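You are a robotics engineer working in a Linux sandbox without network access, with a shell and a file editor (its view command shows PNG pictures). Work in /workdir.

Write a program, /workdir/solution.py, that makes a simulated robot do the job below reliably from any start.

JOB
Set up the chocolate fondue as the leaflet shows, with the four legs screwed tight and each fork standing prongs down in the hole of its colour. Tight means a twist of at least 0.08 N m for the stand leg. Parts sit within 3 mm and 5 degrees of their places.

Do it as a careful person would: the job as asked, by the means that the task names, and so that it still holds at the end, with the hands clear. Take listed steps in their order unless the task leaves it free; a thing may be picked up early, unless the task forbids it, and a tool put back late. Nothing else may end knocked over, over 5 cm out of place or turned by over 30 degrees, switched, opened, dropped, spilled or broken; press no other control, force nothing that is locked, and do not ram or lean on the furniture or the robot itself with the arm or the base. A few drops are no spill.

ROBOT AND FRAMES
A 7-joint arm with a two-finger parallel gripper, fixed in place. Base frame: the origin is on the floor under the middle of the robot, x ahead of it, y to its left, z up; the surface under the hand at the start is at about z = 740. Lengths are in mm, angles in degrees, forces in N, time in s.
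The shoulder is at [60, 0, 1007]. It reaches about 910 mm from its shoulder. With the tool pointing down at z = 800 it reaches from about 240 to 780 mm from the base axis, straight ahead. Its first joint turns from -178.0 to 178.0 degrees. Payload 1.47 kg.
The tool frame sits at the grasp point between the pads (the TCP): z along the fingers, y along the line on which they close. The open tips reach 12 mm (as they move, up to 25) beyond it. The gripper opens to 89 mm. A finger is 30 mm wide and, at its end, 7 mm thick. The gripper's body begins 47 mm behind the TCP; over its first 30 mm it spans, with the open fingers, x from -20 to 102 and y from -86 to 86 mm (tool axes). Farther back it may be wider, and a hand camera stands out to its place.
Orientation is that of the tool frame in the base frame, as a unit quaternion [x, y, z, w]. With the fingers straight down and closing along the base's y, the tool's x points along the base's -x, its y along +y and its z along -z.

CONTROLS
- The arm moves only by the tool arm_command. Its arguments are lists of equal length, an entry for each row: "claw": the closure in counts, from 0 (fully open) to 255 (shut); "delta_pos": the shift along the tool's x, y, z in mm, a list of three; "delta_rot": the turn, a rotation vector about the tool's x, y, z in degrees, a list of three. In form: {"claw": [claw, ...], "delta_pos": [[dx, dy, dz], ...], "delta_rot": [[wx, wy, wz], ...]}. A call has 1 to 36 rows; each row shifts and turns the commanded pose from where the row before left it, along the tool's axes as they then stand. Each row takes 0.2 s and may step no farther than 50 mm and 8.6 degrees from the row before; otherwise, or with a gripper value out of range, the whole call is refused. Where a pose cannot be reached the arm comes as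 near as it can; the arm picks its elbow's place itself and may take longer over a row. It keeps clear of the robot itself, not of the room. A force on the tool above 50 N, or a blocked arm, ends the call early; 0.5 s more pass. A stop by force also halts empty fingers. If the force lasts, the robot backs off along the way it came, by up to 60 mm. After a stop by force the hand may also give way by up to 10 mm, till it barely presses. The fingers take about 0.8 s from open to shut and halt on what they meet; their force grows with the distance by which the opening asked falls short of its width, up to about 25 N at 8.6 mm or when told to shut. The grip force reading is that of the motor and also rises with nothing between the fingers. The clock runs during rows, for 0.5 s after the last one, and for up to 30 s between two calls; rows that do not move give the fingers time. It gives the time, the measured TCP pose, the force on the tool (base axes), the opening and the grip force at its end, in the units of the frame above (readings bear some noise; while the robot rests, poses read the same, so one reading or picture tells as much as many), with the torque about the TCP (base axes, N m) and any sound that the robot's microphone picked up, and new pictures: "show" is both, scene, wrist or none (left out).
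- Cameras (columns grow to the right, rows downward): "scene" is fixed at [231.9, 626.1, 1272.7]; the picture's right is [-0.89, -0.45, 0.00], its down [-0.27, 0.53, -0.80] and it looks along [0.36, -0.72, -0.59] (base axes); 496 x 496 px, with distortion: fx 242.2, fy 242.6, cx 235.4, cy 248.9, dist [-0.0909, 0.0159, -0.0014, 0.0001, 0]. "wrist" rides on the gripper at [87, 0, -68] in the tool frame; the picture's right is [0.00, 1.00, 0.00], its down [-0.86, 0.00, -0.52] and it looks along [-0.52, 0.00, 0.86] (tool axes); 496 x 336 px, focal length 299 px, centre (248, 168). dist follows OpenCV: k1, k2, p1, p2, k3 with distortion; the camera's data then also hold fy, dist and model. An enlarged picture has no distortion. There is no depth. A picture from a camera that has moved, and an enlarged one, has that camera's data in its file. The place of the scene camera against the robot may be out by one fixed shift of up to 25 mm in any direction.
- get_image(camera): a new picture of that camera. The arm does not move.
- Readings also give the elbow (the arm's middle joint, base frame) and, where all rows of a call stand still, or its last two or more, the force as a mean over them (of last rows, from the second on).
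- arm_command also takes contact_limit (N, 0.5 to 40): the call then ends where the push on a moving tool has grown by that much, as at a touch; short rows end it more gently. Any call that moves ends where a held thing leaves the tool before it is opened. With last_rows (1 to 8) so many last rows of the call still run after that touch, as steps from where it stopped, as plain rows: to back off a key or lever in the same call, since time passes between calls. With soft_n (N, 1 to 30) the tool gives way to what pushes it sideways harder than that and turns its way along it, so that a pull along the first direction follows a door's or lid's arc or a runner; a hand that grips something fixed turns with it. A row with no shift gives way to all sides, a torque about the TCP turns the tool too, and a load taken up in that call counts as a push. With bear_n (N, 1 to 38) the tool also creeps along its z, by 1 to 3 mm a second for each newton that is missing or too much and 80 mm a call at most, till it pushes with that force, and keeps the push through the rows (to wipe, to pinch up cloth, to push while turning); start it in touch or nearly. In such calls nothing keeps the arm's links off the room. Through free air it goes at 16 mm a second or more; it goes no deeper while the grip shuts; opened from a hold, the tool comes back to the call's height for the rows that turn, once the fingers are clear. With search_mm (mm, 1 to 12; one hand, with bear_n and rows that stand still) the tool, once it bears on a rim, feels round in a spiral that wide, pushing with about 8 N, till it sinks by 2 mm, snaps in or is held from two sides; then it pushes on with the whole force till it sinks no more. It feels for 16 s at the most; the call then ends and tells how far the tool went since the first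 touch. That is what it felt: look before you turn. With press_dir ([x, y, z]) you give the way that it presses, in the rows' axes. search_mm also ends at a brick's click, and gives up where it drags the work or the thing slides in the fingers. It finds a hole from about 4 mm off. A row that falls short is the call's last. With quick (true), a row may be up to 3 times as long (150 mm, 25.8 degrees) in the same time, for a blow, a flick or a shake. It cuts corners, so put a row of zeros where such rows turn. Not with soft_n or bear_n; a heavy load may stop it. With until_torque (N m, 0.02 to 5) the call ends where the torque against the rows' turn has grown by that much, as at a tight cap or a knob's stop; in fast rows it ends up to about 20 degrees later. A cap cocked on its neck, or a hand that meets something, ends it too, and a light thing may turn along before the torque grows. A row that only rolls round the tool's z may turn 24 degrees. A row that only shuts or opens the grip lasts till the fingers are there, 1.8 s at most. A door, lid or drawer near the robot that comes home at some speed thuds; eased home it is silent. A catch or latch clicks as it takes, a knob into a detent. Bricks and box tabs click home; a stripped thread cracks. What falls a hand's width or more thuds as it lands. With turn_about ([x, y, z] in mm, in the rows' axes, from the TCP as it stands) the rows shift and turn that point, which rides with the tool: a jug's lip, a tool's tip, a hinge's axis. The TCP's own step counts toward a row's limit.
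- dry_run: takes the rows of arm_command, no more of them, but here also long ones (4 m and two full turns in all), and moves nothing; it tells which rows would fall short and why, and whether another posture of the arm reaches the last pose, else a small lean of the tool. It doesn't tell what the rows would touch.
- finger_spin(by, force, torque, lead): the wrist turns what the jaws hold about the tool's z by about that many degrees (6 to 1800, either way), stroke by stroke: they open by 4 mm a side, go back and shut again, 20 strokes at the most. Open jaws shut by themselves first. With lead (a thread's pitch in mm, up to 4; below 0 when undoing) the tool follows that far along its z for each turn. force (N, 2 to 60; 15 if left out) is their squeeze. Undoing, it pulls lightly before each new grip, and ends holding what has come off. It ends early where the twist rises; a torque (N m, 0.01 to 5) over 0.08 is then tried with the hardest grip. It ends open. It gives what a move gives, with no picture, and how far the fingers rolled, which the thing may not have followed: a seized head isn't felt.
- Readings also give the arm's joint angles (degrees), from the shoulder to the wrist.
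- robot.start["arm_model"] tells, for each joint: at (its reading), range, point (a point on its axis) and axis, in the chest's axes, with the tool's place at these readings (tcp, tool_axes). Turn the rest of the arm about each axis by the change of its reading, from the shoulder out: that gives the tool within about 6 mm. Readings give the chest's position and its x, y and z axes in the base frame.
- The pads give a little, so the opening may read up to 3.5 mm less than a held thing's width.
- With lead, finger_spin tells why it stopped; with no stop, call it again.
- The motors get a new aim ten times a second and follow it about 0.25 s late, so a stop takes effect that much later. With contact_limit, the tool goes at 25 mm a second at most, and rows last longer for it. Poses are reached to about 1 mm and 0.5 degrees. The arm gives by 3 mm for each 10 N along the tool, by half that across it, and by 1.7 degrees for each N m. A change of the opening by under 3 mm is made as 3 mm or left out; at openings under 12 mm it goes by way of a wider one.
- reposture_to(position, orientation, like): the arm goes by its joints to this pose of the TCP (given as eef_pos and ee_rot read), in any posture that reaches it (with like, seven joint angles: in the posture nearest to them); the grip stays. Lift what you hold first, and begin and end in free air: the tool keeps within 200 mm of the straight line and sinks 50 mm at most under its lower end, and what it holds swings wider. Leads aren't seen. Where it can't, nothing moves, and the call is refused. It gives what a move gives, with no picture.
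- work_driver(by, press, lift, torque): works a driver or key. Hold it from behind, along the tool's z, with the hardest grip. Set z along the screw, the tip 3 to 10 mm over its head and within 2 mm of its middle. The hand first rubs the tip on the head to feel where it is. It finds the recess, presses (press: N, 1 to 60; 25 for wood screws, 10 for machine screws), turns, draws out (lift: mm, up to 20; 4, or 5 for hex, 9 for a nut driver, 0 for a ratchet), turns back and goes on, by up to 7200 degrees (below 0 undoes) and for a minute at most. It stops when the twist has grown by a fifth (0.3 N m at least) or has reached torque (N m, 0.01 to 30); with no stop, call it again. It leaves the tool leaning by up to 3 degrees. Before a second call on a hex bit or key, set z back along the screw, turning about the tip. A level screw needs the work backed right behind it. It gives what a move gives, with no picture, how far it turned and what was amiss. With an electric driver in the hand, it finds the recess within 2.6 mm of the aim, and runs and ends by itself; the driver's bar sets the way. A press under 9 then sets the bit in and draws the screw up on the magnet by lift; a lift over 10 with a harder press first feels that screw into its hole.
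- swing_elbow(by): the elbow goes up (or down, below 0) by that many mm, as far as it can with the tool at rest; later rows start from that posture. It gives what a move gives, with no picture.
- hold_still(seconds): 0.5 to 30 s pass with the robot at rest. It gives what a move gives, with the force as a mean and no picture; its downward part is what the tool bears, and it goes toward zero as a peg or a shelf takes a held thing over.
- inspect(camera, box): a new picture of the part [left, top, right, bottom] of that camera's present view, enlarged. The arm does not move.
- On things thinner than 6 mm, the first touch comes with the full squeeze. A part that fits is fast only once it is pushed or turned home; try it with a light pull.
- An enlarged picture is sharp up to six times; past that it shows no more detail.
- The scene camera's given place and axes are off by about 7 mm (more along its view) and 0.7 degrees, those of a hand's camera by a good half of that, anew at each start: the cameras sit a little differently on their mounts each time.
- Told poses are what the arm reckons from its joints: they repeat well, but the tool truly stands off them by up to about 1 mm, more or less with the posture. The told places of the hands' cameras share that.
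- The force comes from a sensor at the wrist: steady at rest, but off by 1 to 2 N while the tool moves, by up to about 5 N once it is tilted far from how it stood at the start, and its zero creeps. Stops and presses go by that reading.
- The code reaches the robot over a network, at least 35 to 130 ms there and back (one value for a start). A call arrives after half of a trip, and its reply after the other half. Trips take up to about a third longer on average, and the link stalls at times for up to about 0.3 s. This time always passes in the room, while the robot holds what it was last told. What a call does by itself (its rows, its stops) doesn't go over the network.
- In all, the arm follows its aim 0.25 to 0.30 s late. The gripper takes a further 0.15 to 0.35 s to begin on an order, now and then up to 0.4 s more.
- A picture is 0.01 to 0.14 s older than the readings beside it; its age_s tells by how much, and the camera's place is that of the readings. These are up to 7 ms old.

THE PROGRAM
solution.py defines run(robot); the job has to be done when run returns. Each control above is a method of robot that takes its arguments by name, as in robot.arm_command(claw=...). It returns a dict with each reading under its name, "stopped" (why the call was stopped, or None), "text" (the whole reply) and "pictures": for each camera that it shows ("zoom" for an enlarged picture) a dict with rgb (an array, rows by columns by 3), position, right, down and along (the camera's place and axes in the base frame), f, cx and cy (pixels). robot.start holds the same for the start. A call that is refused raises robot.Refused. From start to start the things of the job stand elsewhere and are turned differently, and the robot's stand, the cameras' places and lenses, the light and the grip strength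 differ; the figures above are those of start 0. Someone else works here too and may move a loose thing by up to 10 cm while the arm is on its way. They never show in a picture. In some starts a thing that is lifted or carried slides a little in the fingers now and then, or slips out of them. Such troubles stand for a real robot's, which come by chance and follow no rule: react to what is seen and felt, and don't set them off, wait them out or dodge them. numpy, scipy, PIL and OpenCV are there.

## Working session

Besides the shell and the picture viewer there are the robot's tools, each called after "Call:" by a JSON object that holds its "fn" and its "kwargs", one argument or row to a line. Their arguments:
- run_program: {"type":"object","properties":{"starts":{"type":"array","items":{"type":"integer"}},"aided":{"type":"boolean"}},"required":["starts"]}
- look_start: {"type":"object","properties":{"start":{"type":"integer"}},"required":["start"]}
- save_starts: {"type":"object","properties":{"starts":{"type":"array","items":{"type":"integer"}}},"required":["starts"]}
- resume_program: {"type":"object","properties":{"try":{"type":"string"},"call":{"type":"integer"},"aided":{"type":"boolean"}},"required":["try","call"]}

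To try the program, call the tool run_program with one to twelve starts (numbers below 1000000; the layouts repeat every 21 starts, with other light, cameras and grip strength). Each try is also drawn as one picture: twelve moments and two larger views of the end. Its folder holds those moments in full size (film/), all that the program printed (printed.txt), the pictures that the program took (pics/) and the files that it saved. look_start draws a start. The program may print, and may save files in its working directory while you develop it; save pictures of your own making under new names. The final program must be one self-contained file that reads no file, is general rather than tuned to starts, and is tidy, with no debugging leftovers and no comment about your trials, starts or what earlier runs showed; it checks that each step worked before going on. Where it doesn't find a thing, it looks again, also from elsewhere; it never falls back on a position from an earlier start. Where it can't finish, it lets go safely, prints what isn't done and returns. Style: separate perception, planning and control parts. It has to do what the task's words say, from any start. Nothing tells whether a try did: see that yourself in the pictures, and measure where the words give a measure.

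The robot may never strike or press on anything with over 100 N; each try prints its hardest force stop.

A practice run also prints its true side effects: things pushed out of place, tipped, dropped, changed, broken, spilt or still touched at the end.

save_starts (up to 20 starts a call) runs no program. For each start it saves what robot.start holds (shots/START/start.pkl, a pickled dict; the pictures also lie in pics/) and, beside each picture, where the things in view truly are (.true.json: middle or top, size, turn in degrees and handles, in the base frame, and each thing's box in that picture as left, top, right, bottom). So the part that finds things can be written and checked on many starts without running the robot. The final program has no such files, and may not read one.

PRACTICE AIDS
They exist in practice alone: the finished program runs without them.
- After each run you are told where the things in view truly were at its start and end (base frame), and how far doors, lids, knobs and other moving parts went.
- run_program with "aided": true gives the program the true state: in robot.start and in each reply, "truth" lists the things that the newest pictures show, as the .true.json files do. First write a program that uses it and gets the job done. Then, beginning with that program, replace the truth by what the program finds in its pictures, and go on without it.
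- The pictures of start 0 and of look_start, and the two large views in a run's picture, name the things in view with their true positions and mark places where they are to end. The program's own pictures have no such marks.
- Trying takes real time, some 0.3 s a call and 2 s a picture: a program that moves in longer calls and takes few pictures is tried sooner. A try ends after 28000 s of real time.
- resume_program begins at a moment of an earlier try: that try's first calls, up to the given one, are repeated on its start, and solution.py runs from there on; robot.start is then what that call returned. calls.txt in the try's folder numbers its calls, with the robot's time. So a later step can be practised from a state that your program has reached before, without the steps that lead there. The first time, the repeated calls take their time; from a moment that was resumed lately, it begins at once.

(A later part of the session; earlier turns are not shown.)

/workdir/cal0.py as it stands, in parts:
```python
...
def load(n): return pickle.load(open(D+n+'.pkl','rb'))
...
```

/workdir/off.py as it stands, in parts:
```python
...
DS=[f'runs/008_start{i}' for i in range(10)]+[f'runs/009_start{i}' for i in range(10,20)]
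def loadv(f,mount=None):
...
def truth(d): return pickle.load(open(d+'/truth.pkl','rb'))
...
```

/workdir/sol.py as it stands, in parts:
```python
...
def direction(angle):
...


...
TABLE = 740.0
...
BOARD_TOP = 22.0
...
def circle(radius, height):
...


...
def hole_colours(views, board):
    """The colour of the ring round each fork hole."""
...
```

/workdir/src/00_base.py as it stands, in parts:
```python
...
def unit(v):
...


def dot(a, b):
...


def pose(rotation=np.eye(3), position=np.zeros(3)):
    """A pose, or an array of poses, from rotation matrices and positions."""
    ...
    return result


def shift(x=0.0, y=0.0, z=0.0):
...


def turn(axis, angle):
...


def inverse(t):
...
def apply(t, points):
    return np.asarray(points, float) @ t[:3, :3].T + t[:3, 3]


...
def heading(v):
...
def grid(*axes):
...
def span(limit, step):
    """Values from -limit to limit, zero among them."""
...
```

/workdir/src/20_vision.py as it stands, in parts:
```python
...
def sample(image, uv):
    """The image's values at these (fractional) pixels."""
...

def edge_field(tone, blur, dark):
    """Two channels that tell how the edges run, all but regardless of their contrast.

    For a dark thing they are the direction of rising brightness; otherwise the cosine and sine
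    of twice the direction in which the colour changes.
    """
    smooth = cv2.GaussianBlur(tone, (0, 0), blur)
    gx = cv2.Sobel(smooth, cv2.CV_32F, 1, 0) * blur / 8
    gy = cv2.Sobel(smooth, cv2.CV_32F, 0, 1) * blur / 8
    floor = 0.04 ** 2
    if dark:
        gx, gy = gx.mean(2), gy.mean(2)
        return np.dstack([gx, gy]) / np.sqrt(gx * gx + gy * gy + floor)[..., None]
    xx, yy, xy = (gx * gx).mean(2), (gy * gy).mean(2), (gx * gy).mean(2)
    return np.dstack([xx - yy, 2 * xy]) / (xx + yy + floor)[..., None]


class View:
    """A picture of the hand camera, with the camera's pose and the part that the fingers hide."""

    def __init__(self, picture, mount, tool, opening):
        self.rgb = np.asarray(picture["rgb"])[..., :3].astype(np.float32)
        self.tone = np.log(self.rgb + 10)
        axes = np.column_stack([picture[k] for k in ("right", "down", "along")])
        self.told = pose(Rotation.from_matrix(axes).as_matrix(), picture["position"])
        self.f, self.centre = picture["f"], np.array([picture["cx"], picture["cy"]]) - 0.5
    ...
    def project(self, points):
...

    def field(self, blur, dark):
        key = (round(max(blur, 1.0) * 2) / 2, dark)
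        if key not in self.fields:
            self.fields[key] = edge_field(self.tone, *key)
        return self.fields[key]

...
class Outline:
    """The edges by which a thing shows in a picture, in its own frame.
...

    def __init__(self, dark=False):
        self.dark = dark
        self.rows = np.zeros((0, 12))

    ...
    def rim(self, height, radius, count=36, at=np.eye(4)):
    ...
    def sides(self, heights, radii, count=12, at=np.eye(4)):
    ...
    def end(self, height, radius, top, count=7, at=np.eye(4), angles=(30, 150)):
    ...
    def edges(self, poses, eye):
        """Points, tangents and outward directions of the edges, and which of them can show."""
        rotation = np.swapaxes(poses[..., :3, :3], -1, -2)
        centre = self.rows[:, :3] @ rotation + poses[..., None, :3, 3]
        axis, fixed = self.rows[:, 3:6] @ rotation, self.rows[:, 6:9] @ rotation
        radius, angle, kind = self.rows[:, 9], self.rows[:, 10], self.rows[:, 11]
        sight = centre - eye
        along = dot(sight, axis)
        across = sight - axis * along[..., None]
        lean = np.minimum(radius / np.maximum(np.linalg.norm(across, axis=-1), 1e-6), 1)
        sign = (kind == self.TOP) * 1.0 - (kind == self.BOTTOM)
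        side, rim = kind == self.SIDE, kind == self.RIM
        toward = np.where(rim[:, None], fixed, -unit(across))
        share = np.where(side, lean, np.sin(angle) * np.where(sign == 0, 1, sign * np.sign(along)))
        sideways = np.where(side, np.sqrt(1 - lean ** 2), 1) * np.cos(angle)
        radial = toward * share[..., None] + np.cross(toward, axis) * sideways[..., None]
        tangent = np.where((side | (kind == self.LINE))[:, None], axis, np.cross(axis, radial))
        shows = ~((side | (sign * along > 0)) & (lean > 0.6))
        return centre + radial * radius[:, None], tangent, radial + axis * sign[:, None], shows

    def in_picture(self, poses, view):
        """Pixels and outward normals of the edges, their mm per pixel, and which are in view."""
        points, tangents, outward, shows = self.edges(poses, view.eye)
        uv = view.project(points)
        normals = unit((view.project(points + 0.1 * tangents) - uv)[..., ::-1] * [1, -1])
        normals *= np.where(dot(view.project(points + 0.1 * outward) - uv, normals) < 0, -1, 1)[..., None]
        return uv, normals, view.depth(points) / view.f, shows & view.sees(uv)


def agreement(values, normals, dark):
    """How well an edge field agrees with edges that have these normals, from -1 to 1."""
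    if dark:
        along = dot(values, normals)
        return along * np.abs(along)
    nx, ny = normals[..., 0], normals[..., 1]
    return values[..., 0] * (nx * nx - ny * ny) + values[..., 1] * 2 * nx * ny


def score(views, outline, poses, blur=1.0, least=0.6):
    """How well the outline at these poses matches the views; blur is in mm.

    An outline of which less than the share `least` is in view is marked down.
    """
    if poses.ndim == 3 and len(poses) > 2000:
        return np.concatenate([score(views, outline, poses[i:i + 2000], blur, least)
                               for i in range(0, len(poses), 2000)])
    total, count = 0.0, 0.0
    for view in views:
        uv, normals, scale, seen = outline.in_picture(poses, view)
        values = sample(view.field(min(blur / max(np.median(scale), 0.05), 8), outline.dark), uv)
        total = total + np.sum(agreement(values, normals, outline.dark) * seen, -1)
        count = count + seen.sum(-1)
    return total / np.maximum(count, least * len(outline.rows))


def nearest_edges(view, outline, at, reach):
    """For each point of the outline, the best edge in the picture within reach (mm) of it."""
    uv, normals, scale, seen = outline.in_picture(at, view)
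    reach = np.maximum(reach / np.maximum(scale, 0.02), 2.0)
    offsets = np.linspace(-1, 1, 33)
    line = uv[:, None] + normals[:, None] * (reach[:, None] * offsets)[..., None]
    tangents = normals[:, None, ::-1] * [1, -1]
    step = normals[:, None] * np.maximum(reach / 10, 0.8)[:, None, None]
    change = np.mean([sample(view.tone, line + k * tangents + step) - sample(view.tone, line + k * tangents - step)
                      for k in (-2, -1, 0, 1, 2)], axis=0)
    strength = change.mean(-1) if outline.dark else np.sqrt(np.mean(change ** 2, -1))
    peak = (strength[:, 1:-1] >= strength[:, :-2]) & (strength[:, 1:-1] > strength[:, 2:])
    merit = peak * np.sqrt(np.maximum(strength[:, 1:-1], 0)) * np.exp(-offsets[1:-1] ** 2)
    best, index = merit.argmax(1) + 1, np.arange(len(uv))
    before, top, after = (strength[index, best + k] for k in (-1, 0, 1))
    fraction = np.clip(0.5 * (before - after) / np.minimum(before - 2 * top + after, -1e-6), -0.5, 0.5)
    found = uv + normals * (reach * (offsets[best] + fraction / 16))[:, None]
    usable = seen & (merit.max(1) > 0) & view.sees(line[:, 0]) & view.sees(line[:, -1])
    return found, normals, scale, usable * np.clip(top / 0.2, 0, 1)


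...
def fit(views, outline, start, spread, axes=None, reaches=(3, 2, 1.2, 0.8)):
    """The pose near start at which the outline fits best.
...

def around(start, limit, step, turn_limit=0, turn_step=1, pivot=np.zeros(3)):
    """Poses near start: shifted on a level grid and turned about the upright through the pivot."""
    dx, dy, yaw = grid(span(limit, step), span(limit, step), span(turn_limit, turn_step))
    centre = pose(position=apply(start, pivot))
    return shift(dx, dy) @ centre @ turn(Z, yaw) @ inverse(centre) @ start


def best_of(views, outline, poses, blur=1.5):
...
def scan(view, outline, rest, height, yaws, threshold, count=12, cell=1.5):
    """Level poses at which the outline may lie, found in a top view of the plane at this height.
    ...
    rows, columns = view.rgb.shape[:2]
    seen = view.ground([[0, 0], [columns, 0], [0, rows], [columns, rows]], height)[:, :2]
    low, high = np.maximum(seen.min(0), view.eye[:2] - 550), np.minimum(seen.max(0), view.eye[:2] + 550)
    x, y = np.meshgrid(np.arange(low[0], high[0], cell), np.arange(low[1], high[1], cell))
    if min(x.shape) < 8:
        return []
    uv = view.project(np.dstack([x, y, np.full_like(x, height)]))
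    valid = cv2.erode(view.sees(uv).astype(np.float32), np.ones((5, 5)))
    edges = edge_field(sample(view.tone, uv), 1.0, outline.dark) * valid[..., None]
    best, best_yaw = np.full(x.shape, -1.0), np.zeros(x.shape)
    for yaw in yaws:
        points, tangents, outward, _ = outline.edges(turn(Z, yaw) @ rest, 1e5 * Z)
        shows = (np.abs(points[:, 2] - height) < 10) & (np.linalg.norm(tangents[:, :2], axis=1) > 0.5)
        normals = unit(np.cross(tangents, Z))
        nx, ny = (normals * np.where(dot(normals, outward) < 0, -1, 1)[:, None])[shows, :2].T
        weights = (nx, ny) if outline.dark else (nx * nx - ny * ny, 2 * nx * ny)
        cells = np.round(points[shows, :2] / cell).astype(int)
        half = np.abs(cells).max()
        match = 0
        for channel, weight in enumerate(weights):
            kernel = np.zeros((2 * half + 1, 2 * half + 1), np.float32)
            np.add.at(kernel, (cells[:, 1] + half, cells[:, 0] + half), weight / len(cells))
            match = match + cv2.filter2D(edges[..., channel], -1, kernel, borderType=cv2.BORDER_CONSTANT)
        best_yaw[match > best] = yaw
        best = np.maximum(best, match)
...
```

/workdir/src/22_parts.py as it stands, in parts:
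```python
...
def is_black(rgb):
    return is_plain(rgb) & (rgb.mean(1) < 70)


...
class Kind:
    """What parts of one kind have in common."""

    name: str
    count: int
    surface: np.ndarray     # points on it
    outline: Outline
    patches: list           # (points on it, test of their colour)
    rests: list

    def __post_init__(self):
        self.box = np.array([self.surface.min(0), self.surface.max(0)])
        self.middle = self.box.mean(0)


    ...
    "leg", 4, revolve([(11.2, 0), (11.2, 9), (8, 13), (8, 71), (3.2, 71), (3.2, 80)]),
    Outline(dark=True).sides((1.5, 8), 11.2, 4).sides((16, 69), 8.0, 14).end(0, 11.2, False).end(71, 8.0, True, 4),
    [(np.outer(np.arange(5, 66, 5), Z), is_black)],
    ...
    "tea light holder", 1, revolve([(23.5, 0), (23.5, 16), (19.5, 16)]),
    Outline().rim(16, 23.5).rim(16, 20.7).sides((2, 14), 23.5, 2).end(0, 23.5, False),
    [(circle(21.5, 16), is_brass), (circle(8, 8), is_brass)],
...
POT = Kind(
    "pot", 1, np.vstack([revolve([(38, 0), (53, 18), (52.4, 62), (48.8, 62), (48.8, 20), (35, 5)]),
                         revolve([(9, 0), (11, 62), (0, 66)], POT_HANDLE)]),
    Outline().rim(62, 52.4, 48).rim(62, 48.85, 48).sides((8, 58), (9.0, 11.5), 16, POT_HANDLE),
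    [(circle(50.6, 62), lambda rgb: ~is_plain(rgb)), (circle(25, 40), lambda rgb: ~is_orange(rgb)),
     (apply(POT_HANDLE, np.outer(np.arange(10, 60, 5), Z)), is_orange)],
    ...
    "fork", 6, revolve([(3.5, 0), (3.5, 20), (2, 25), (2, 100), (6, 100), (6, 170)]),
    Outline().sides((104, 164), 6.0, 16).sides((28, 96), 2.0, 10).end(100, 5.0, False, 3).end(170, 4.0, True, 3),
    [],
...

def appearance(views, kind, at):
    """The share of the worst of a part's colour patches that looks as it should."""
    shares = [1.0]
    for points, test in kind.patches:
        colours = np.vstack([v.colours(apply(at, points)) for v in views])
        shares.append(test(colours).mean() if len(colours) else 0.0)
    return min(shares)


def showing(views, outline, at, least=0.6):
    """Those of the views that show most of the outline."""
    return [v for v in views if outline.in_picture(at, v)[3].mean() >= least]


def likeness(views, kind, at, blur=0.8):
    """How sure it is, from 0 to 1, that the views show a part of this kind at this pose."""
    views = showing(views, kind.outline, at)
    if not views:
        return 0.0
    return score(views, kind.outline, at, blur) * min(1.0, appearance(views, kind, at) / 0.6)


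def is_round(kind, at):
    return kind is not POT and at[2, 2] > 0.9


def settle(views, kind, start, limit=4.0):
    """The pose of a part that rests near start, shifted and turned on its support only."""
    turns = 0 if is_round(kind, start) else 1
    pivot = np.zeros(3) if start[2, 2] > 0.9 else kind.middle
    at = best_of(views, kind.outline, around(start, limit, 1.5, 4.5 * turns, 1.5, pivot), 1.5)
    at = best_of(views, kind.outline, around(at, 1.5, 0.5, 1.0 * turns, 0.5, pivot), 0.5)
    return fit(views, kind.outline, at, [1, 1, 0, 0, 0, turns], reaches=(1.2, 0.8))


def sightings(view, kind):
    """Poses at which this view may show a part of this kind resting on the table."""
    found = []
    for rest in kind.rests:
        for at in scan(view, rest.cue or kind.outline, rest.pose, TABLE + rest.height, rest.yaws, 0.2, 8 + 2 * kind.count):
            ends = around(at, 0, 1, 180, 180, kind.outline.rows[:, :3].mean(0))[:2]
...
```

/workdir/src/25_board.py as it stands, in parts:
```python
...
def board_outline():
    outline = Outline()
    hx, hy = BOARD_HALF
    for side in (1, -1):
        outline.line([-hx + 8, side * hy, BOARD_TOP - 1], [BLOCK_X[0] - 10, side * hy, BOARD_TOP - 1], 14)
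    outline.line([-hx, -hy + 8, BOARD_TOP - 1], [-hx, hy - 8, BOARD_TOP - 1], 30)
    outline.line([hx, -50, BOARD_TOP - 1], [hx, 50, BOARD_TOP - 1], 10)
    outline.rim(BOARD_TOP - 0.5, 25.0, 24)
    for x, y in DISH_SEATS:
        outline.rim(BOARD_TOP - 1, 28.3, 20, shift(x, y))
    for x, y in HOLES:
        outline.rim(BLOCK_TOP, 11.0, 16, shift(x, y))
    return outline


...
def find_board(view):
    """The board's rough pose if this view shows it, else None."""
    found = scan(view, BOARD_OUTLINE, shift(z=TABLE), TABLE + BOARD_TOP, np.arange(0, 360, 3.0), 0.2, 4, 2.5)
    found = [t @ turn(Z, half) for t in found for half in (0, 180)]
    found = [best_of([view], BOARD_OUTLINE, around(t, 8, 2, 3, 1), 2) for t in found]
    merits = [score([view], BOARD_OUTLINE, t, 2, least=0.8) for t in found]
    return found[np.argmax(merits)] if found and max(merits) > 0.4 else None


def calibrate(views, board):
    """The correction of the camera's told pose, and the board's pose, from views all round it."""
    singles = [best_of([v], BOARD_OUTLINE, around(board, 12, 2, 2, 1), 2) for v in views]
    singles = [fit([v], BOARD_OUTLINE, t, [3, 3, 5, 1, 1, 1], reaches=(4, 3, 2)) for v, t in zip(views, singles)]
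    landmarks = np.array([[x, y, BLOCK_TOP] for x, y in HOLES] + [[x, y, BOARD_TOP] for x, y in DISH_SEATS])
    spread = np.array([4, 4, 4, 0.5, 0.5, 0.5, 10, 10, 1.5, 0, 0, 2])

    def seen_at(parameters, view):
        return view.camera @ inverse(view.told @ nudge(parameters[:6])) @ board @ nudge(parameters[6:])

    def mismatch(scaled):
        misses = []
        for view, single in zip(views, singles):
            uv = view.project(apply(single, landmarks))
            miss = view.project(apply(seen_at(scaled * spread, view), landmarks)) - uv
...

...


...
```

View /workdir/v/a.png

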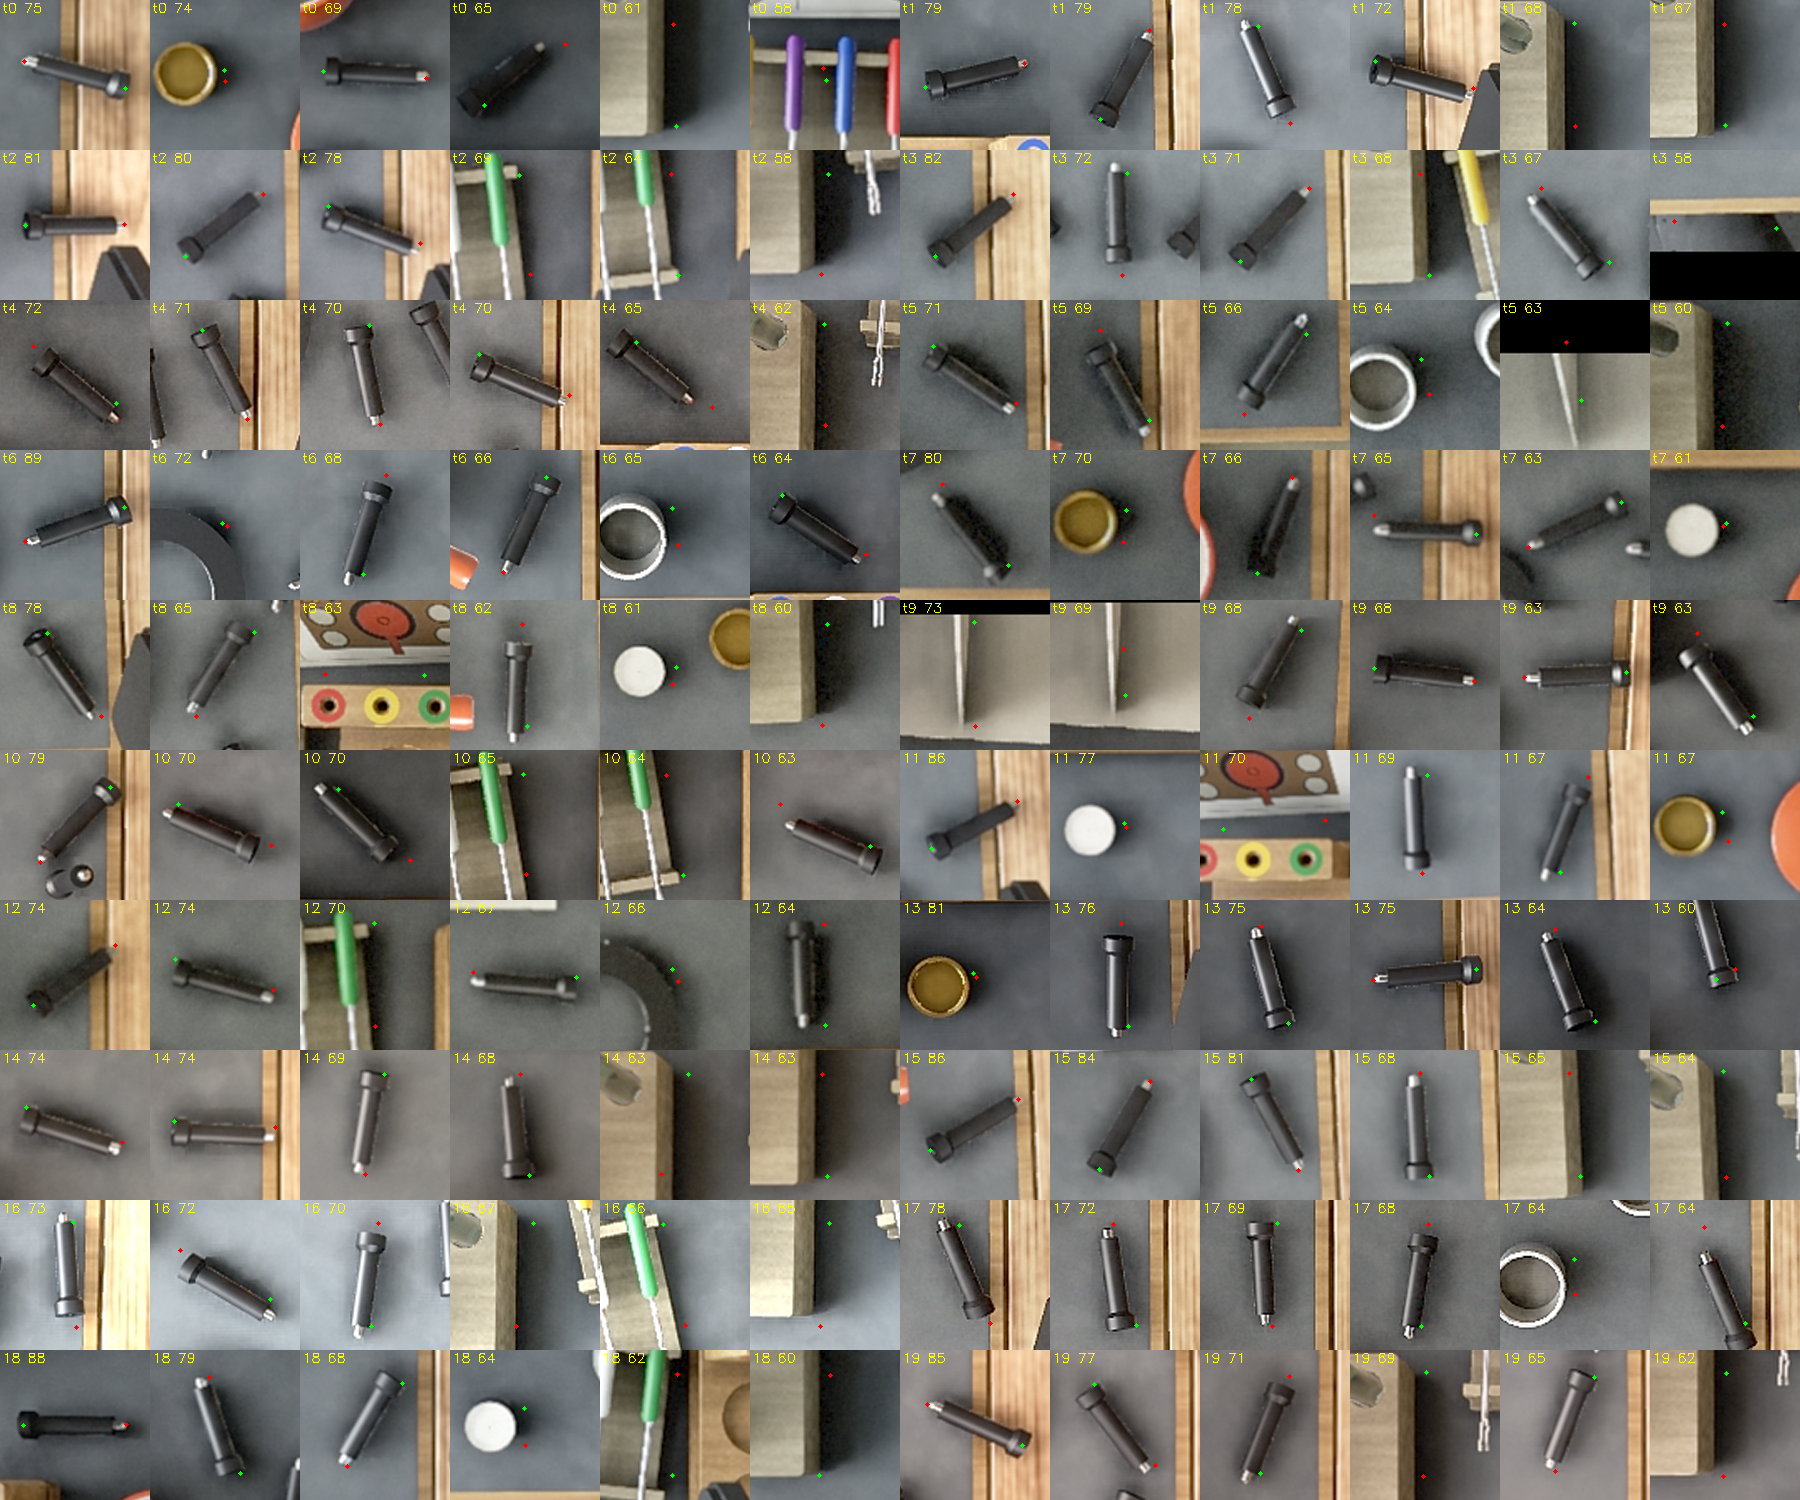

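```bash
cd /workdir; python3 - <<'EOF'
import re
p='/workdir/src/20_vision.py'; s=open(p).read()
a=s.index('def edge_field'); b=s.index('class View')
s=s[:a]+'''def edge_field(tone, blur):
    """The cosine and sine of twice the direction in which the colour changes at sharp edges.

    The size is near 1 at any clear edge, and near 0 on plain surfaces and in soft shadows.
    """
    detail = cv2.GaussianBlur(tone, (0, 0), blur) - cv2.GaussianBlur(tone, (0, 0), 2.5 * blur)
    gx = cv2.Sobel(detail, cv2.CV_32F, 1, 0) * blur / 8
    gy = cv2.Sobel(detail, cv2.CV_32F, 0, 1) * blur / 8
    xx, yy, xy = (gx * gx).mean(2), (gy * gy).mean(2), (gx * gy).mean(2)
    nearby = cv2.dilate(xx + yy, np.ones((2 * round(1.5 * blur) + 1,) * 2))
    return np.dstack([xx - yy, 2 * xy]) / (0.7 * (xx + yy) + 0.3 * nearby + 0.02 ** 2)[..., None]


'''+s[b:]
s=s.replace('''    def field(self, blur, dark):
        key = (round(max(blur, 1.0) * 2) / 2, dark)
        if key not in self.fields:
            self.fields[key] = edge_field(self.tone, *key)
        return self.fields[key]''','''    def field(self, blur):
        blur = round(max(blur, 1.0) * 2) / 2
        if blur not in self.fields:
            self.fields[blur] = edge_field(self.tone, blur)
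        return self.fields[blur]''')
s=s.replace('''    def __init__(self, dark=False):
        self.dark = dark
''','''    def __init__(self):
''')
s=s.replace('"""Points, tangents and outward directions of the edges, and which of them can show."""','"""Points and tangents of the edges, and which of them can show."""').replace("tangent, radial + axis * sign[:, None], shows","tangent, shows")
s=s.replace("Pixels and outward normals","Pixels and normals").replace("points, tangents, outward, shows = self.edges","points, tangents, shows = self.edges").replace("        normals *= np.where(dot(view.project(points + 0.1 * outward) - uv, normals) < 0, -1, 1)[..., None]\n","")
a=s.index('def agreement'); b=s.index('def score')
s=s[:a]+'''def doubled(normals):
    """Normals of edges, in the form that an edge field has."""
    nx, ny = normals[..., 0], normals[..., 1]
    return np.stack([nx * nx - ny * ny, 2 * nx * ny], -1)


'''+s[b:]
s=s.replace(", 8), outline.dark), uv)",", 8)), uv)").replace("agreement(values, normals, outline.dark)","dot(values, doubled(normals))").replace("change.mean(-1) if outline.dark else ","").replace("1.0, outline.dark)","1.0)")
a=s.index("        points, tangents, outward, _"); b=s.index("        cells = np.round")
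s=s[:a]+'''        points, tangents, _ = outline.edges(turn(Z, yaw) @ rest, 1e5 * Z)
        shows = (np.abs(points[:, 2] - height) < 10) & (np.linalg.norm(tangents[:, :2], axis=1) > 0.5)
        weights = doubled(unit(np.cross(tangents[shows], Z))).T
'''+s[b:]
s=s.replace('''def around(start, limit, step, turn_limit=0, turn_step=1, pivot=np.zeros(3)):
    """Poses near start: shifted on a level grid and turned about the upright through the pivot."""
    dx, dy, yaw = grid(span(limit, step), span(limit, step), span(turn_limit, turn_step))
    centre = pose(position=apply(start, pivot))
    return shift(dx, dy) @ centre @ turn(Z, yaw) @ inverse(centre) @ start
''','''def around(start, along, across, yaws=(0,), pivot=np.zeros(3)):
    """Poses near start: shifted along and across its axis on the level, and turned about the pivot."""
    dx, dy, yaw = grid(along, across, yaws)
    centre = pose(position=apply(start, pivot)) @ turn(Z, heading(start[:3, 2]))
    return centre @ shift(dx, dy) @ turn(Z, yaw) @ inverse(centre) @ start
''')
open(p,'w').write(s)
p='/workdir/src/25_board.py'; s=open(p).read()
s=s.replace("around(t, 8, 2, 3, 1)","around(t, span(8, 2), span(8, 2), span(3, 1))").replace("around(board, 12, 2, 2, 1)","around(board, span(12, 2), span(12, 2), span(2, 1))").replace("outline.rim(BOARD_TOP - 1, 28.3, 20","outline.rim(BOARD_TOP - 0.5, 28.8, 20")
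open(p,'w').write(s)
p='/workdir/src/22_parts.py'; s=open(p).read()
s=s.replace("Outline(dark=True).sides((1.5, 8), 11.2, 4).sides((16, 69), 8.0, 14).end(0, 11.2, False).end(71, 8.0, True, 4),","Outline().sides((1.5, 8), 11.2, 5).sides((16, 69), 8.0, 12).sides((73, 78), 3.2, 2)\n    .end(0, 11.2, False).end(71, 8.0, True, 5),").replace("Outline(dark=True)","Outline()")
s=s.replace("    rests: list\n","    rests: list\n    bright: tuple = None    # points on it that are much brighter than other points on it\n")
s=s.replace("cue=Outline().rim(5, 11.5))])","cue=Outline().rim(5, 11.5))],\n    bright=(np.outer([74, 76, 78], Z), np.outer([50, 56, 62, 67], Z)))").replace("rgb.mean(1) < 70","rgb.mean(1) < 110")
s=s.replace(".end(100, 5.0, False, 3).end(170, 4.0, True, 3)",".sides((3, 17), 3.5, 4)\n    .end(100, 5.0, False, 6).end(170, 4.0, True, 6)")
a=s.index('def appearance')
s=s[:a]+'''def appearance(views, kind, at):
    """The share of the worst of a part's colour patches that looks as it should."""
    shares = [1.0]
    for points, test in kind.patches:
        colours = np.vstack([v.colours(apply(at, points)) for v in views])
        shares.append(test(colours).mean() if len(colours) else 0.0)
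    return min(shares)


def merit(views, kind, poses, blur):
    """The score of a part's outline at these poses, marked down where its bright spot isn't."""
    result = score(views, kind.outline, poses, blur)
    if kind.bright:
        light, dark = (np.mean([sample(v.tone, v.project(apply(poses, p))).mean((-1, -2)) for v in views], axis=0)
                       for p in kind.bright)
        result = result * np.clip(0.4 + light - dark, 0.4, 1)
    return result


def showing(views, outline, at, least=0.6):
    """Those of the views that show most of the outline."""
    return [v for v in views if outline.in_picture(at, v)[3].mean() >= least]


def likeness(views, kind, at, blur=0.8):
    """How sure it is, from 0 to 1, that the views show a part of this kind at this pose."""
    views = showing(views, kind.outline, at)
    if not views:
        return 0.0
    return merit(views, kind, at, blur) * min(1.0, appearance(views, kind, at) / 0.6)


def upright(at):
    return at[2, 2] > 0.9


def settle(views, kind, start, limit=4.5, along=4.5, flip=False):
    """The pose of a part that rests near start, shifted and turned on its support only."""
    turns = 0 if upright(start) and kind is not POT else 1
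    pivot = np.zeros(3) if upright(start) else kind.middle
    yaws = span(3 * turns, 1.5)
    poses = around(start, span(along, 1.5), span(limit, 1.5), np.r_[yaws, yaws + 180] if flip else yaws, pivot)
    at = poses[np.argmax(merit(views, kind, poses, 1.2))]
    at = best_of(views, kind.outline, around(at, span(1.5, 0.5), span(1, 0.5), span(turns, 0.5), pivot), 0.5)
    return fit(views, kind.outline, at, [1, 1, 0, 0, 0, turns], reaches=(1.2, 0.8))


def sightings(view, kind):
    """Poses at which this view may show a part of this kind resting on the table."""
    found = []
    for rest in kind.rests:
        for at in scan(view, rest.cue or kind.outline, rest.pose, TABLE + rest.height, rest.yaws, 0.18, 6 + 2 * kind.count):
            if appearance([view], kind, at) > 0.3:
                found.append(settle([view], kind, at) if upright(at) else settle([view], kind, at, 3, 15, True))
    return found
'''
open(p,'w').write(s)
p='/workdir/src/00_base.py'; s=open(p).read()
s=s.replace("    return np.asarray(points, float) @ t[:3, :3].T + t[:3, 3]","    moved = np.asarray(points, float) @ np.swapaxes(t[..., :3, :3], -1, -2)\n    return moved + (t[:3, 3] if t.ndim == 2 else t[..., None, :3, 3])")
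open(p,'w').write(s)
EOF
python3 build.py; (OMP_NUM_THREADS=1 python3 t5.py 0 10 > v/o1.txt & OMP_NUM_THREADS=1 python3 t5.py 10 20 > v/o2.txt; wait); cat v/o1.txt v/o2.txt; python3 t6.py leg 0 20 6
```

```text
t0 |pot 58 12x |lid 45 |ring 41 23x |dish 65 60 52 23x 18x |lder 53 50x |ight 67 9x |fork 58x 54x 54x 52x 52x 52x 51x |leg 27 27 26 22 20 18s
t1 |pot 73 |lid 55 0x |ring 53 27x |dish 74 66 61 60 25x |lder 62 44x |ight 83 38x |fork 65 61 61 58x 55x 53x 53x |leg 53 45 44 32 32 27s
t2 |pot 60 |lid 0x 0 |ring 55 27x |dish 61 57 55 25x 19x |lder 50 46x |ight 67 20x |fork 66 66 64 64 54x 54x 53x |leg 34 26 26 25 24 18s
t3 |pot 68 |lid 59 |ring 59 30x |dish 62 60 55 23x 21x |lder 59 46x |ight 87 35x |fork 63 63 62 62 56 56 55x |leg 41 33 32 18 18 17s
t4 |pot 72 11x |lid 56 10x |ring 50 23x |dish 73 72 57 44 23x |lder 56 42x |ight 71 23x |fork 64 64 63 58x 57x 53x 53x |leg 46 43 43 20 14 28s
t5 |pot 63 6x |lid 57 |ring 41 23x |dish 67 58 57 52 22x |lder 56 49x |ight 85 6x |fork 64 64 63 61x 54x 53x 53x |leg 46 39 34 32 27 30s
t6 |pot 69 |lid 54 |ring 54 26x |dish 72 71 61 57 24x |lder 52 45x |ight 24x 12x |fork 65 63 62 61 60x 58x 58x |leg 54 48 46 43 27 30s
t7 |pot 65 7x |lid 51 |ring 46 23x |dish 66 61 60 56 20x |lder 55 50x |ight 72 26x |fork 64 63 61 61 59 57 57x |leg 38 36 31 25 23 19s
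t8 |pot 61 12x |lid 54 |ring 56 24x |dish 68 66 59 57 18x |lder 57 48x |ight 83 2x |fork 65 64 63 60x 57x 57x 56x |leg 39 37 34 22 22 31s
t9 |pot 67 |lid 52 |ring 52 22x |dish 68 62 60 56 25x |lder 69 47x |ight 84 12x |fork 64 62 60 60 57 55x 52x |leg 39 35 32 29 24 32s
10 |pot 67 4x |lid 69 7x |ring 53 22x |dish 72 65 59 56 22x |lder 53 46x |ight 68 12x |fork 65 65 63 63 57x 56x 55x |leg 45 43 37 34 30 28s
11 |pot 64 13x |lid 65 3x |ring 60 28x |dish 66 62 59 59 22x |lder 55 48x |ight 85 8x |fork 68 67 66 57 54 53x 52x |leg 44 42 41 40 26 29s
12 |pot 64 8x |lid 56 |ring 42 24x |dish 66 58 55 25x 18x |lder 57 52x |ight 71 12x |fork 63 63 62 61 57x 55x 55x |leg 47 37 22 19 19 17s
13 |pot 65 |lid 60 6x |ring 47 24x |dish 74 69 60 18x 17x |lder 64 45x |ight 82 9x |fork 65 65 62x 62 56 56x 53x |leg 49 48 47 39 37 17s
14 |pot 61 |lid 56 |ring 56 19x |dish 62 59 58 52 18x |lder 60 48x |ight 79 9x |fork 70 67 67 57 57x 56x 54x |leg 46 40 39 36 34 28s
15 |pot 64 |lid 63 |ring 60 20x |dish 66 61 58 53 23x |lder 57 43x |ight 88 42x |fork 59x 55x 54x 54x 53x 52x 51x |leg 46 39 37 34 24 19s
16 |pot  |lid 41 |ring 55 17x |dish 69 64 63 55 26x |lder 55 45x |ight 83 53x |fork 66 65 65 64 61 58x 58x |leg 45 44 39 35 31 29s
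17 |pot 65 |lid 68 |ring 55 18x |dish 69 61 61 20x 19x |lder 55 45x |ight 16x 15x |fork 60 59 59 58x 57x 57x 56 |leg 45 37 20 19 18 18s
18 |pot 60 16x |lid 52 0x |ring 52 24x |dish 67 56 56 23x 18x |lder 50x 28x |ight 82 15x |fork 65 64 64 55x 53x 51x 49x |leg 57 54 44 36 34 19s
19 |pot 63 18x |lid 54 |ring 57 23x |dish 72 67 65 56 27x |lder 62 45x |ight 86 31x |fork 68 66 66 60 58x 56x 56x |leg 56 48 44 41 23 30s
```

View /workdir/v/a.png

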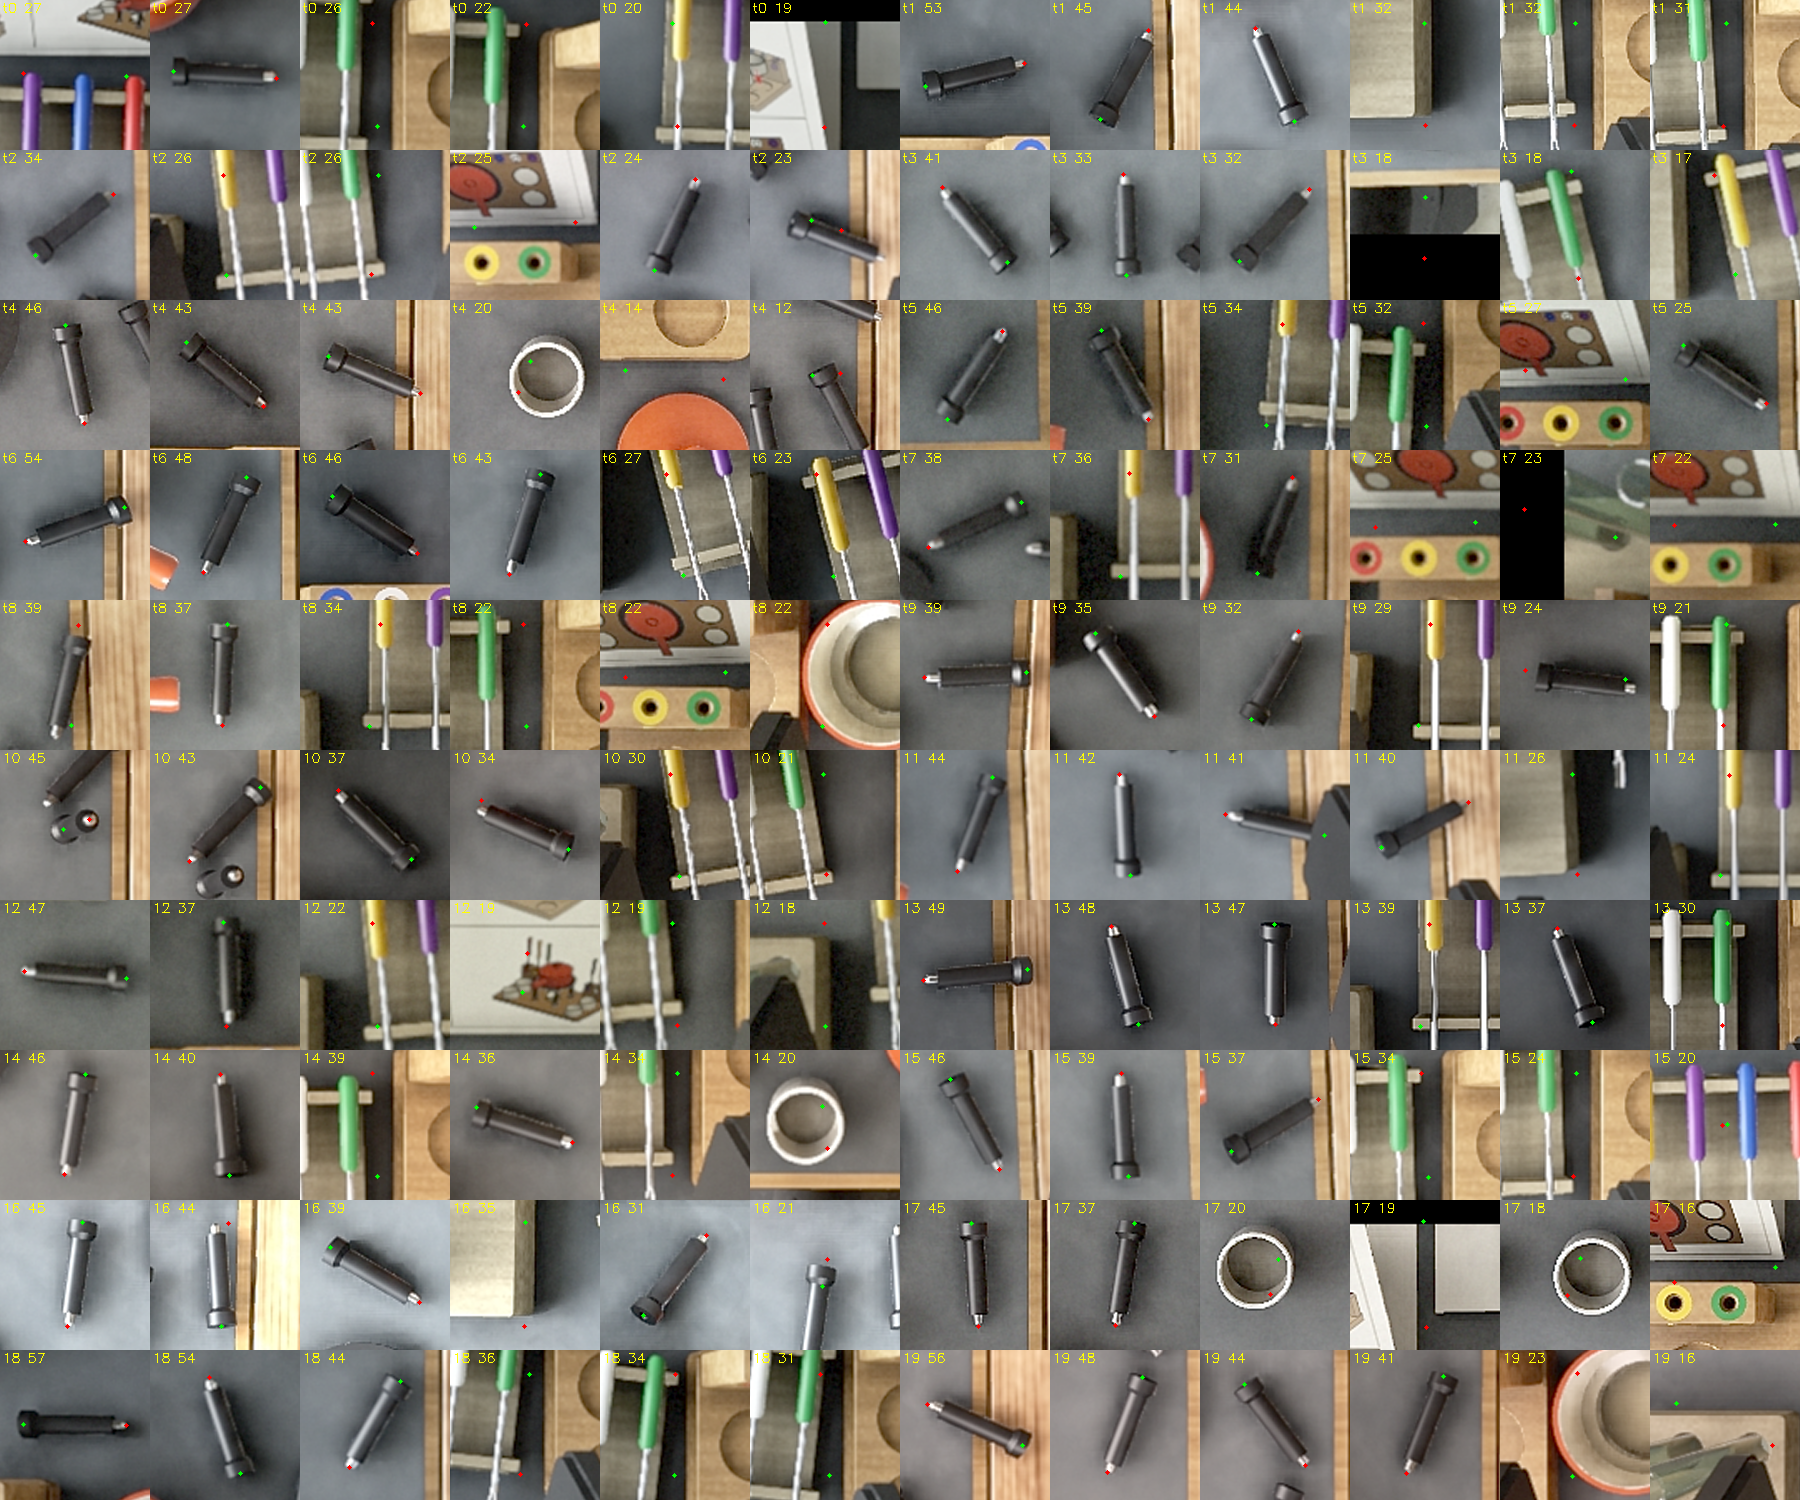

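```bash
cd /workdir; cat > t7.py <<'EOF'
from off import *
cal=pickle.load(open('cal.pkl','rb')); res={**pickle.load(open('found0.pkl','rb')),**pickle.load(open('found10.pkl','rb'))}
for d in DS[::2]+[DS[7]]:
    m,B=cal[d]; V=[loadv(f,m) for f in sorted(glob.glob(d+'/s?.pkl'))]
    col=lambda P:np.median(np.vstack([v.colours(P) for v in V]+[np.zeros((1,3))]),0).astype(int)
    g=lambda n,P:col(apply(res[d][n][0][1],P)) if res[d][n] else None
    print(d[-2:],'wood',col(apply(B,circle(45,22))),'mat',col(apply(B,circle(20,0)+[-120,0,0])),'white',hole_colours(V,B)[4].astype(int),'ring',g('ring',circle(56,13)),'hold',g('tea light holder',circle(21.5,16)),g('tea light holder',circle(8,8)),'dish',g('dish',circle(26,32)),'lid',g('lid',circle(30,12)))
    if d[-2:] in('t0','16'):
        print('   holes',np.array(hole_colours(V,B)).astype(int).tolist())
        print('   forks',[col(np.array(t['centre'])+np.outer(np.arange(25,75,5),direction(t['yaw']+90.0))).tolist() for t in truth(d) if 'fork' in t['name']])
EOF
python3 t7.py
```

```text
t0 wood [148 110  65] mat [50 56 59] white [240 242 238] ring [21 22 23] hold [94 70 28] [99 71 17] dish [238 238 234] lid [196  71  38]
   holes [[49, 111, 49], [215, 181, 52], [174, 52, 43], [51, 63, 159], [240, 242, 238], [94, 44, 127]]
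   forks [[174, 51, 52], [214, 185, 60], [69, 135, 87], [47, 78, 172], [222, 226, 223], [89, 49, 133]]
t2 wood [187 141  90] mat [81 83 90] white [255 254 251] ring [37 36 40] hold [181 147  83] [160 121  48] dish [239 237 236] lid [162 118  83]
t4 wood [194 142  83] mat [64 61 60] white [254 252 251] ring [34 29 27] hold [195 167  89] [178 132  51] dish [250 247 239] lid [207  78  37]
t6 wood [157 117  68] mat [56 60 64] white [242 239 234] ring [26 27 29] hold [79 57 20] [79 52  8] dish [253 253 252] lid [193  71  38]
t8 wood [163 119  67] mat [63 65 63] white [237 237 230] ring [25 24 22] hold [157 138  79] [173 137  54] dish [251 250 247] lid [188  63  26]
10 wood [164 116  64] mat [44 43 39] white [229 222 212] ring [27 25 23] hold [122  90  37] [106  65  10] dish [247 241 231] lid [199  78  43]
12 wood [156 111  59] mat [52 53 48] white [234 235 223] ring [21 19 15] hold [90 63 22] [94 60  8] dish [203 204 195] lid [192  65  23]
14 wood [197 138  76] mat [73 70 66] white [255 254 243] ring [37 32 28] hold [168 122  54] [128  80  20] dish [232 225 216] lid [224  78  38]
16 wood [254 248 156] mat [134 145 151] white [254 254 253] ring [61 65 67] hold [232 202 106] [187 136  50] dish [255 255 254] lid [254 146  86]
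   holes [[91, 248, 116], [254, 254, 101], [248, 90, 80], [75, 138, 246], [254, 254, 253], [207, 119, 245]]
   forks [[247, 57, 54], [242, 202, 40], [41, 129, 56], [53, 101, 231], [254, 254, 254], [105, 47, 161]]
18 wood [153 114  68] mat [51 56 59] white [236 239 240] ring [26 26 28] hold [122  89  54] [122  89  52] dish [222 224 223] lid [187  70  33]
t7 wood [141 100  53] mat [35 35 33] white [219 218 206] ring [17 17 15] hold [97 68 25] [85 58 10] dish [192 191 181] lid [159  49  14]
```

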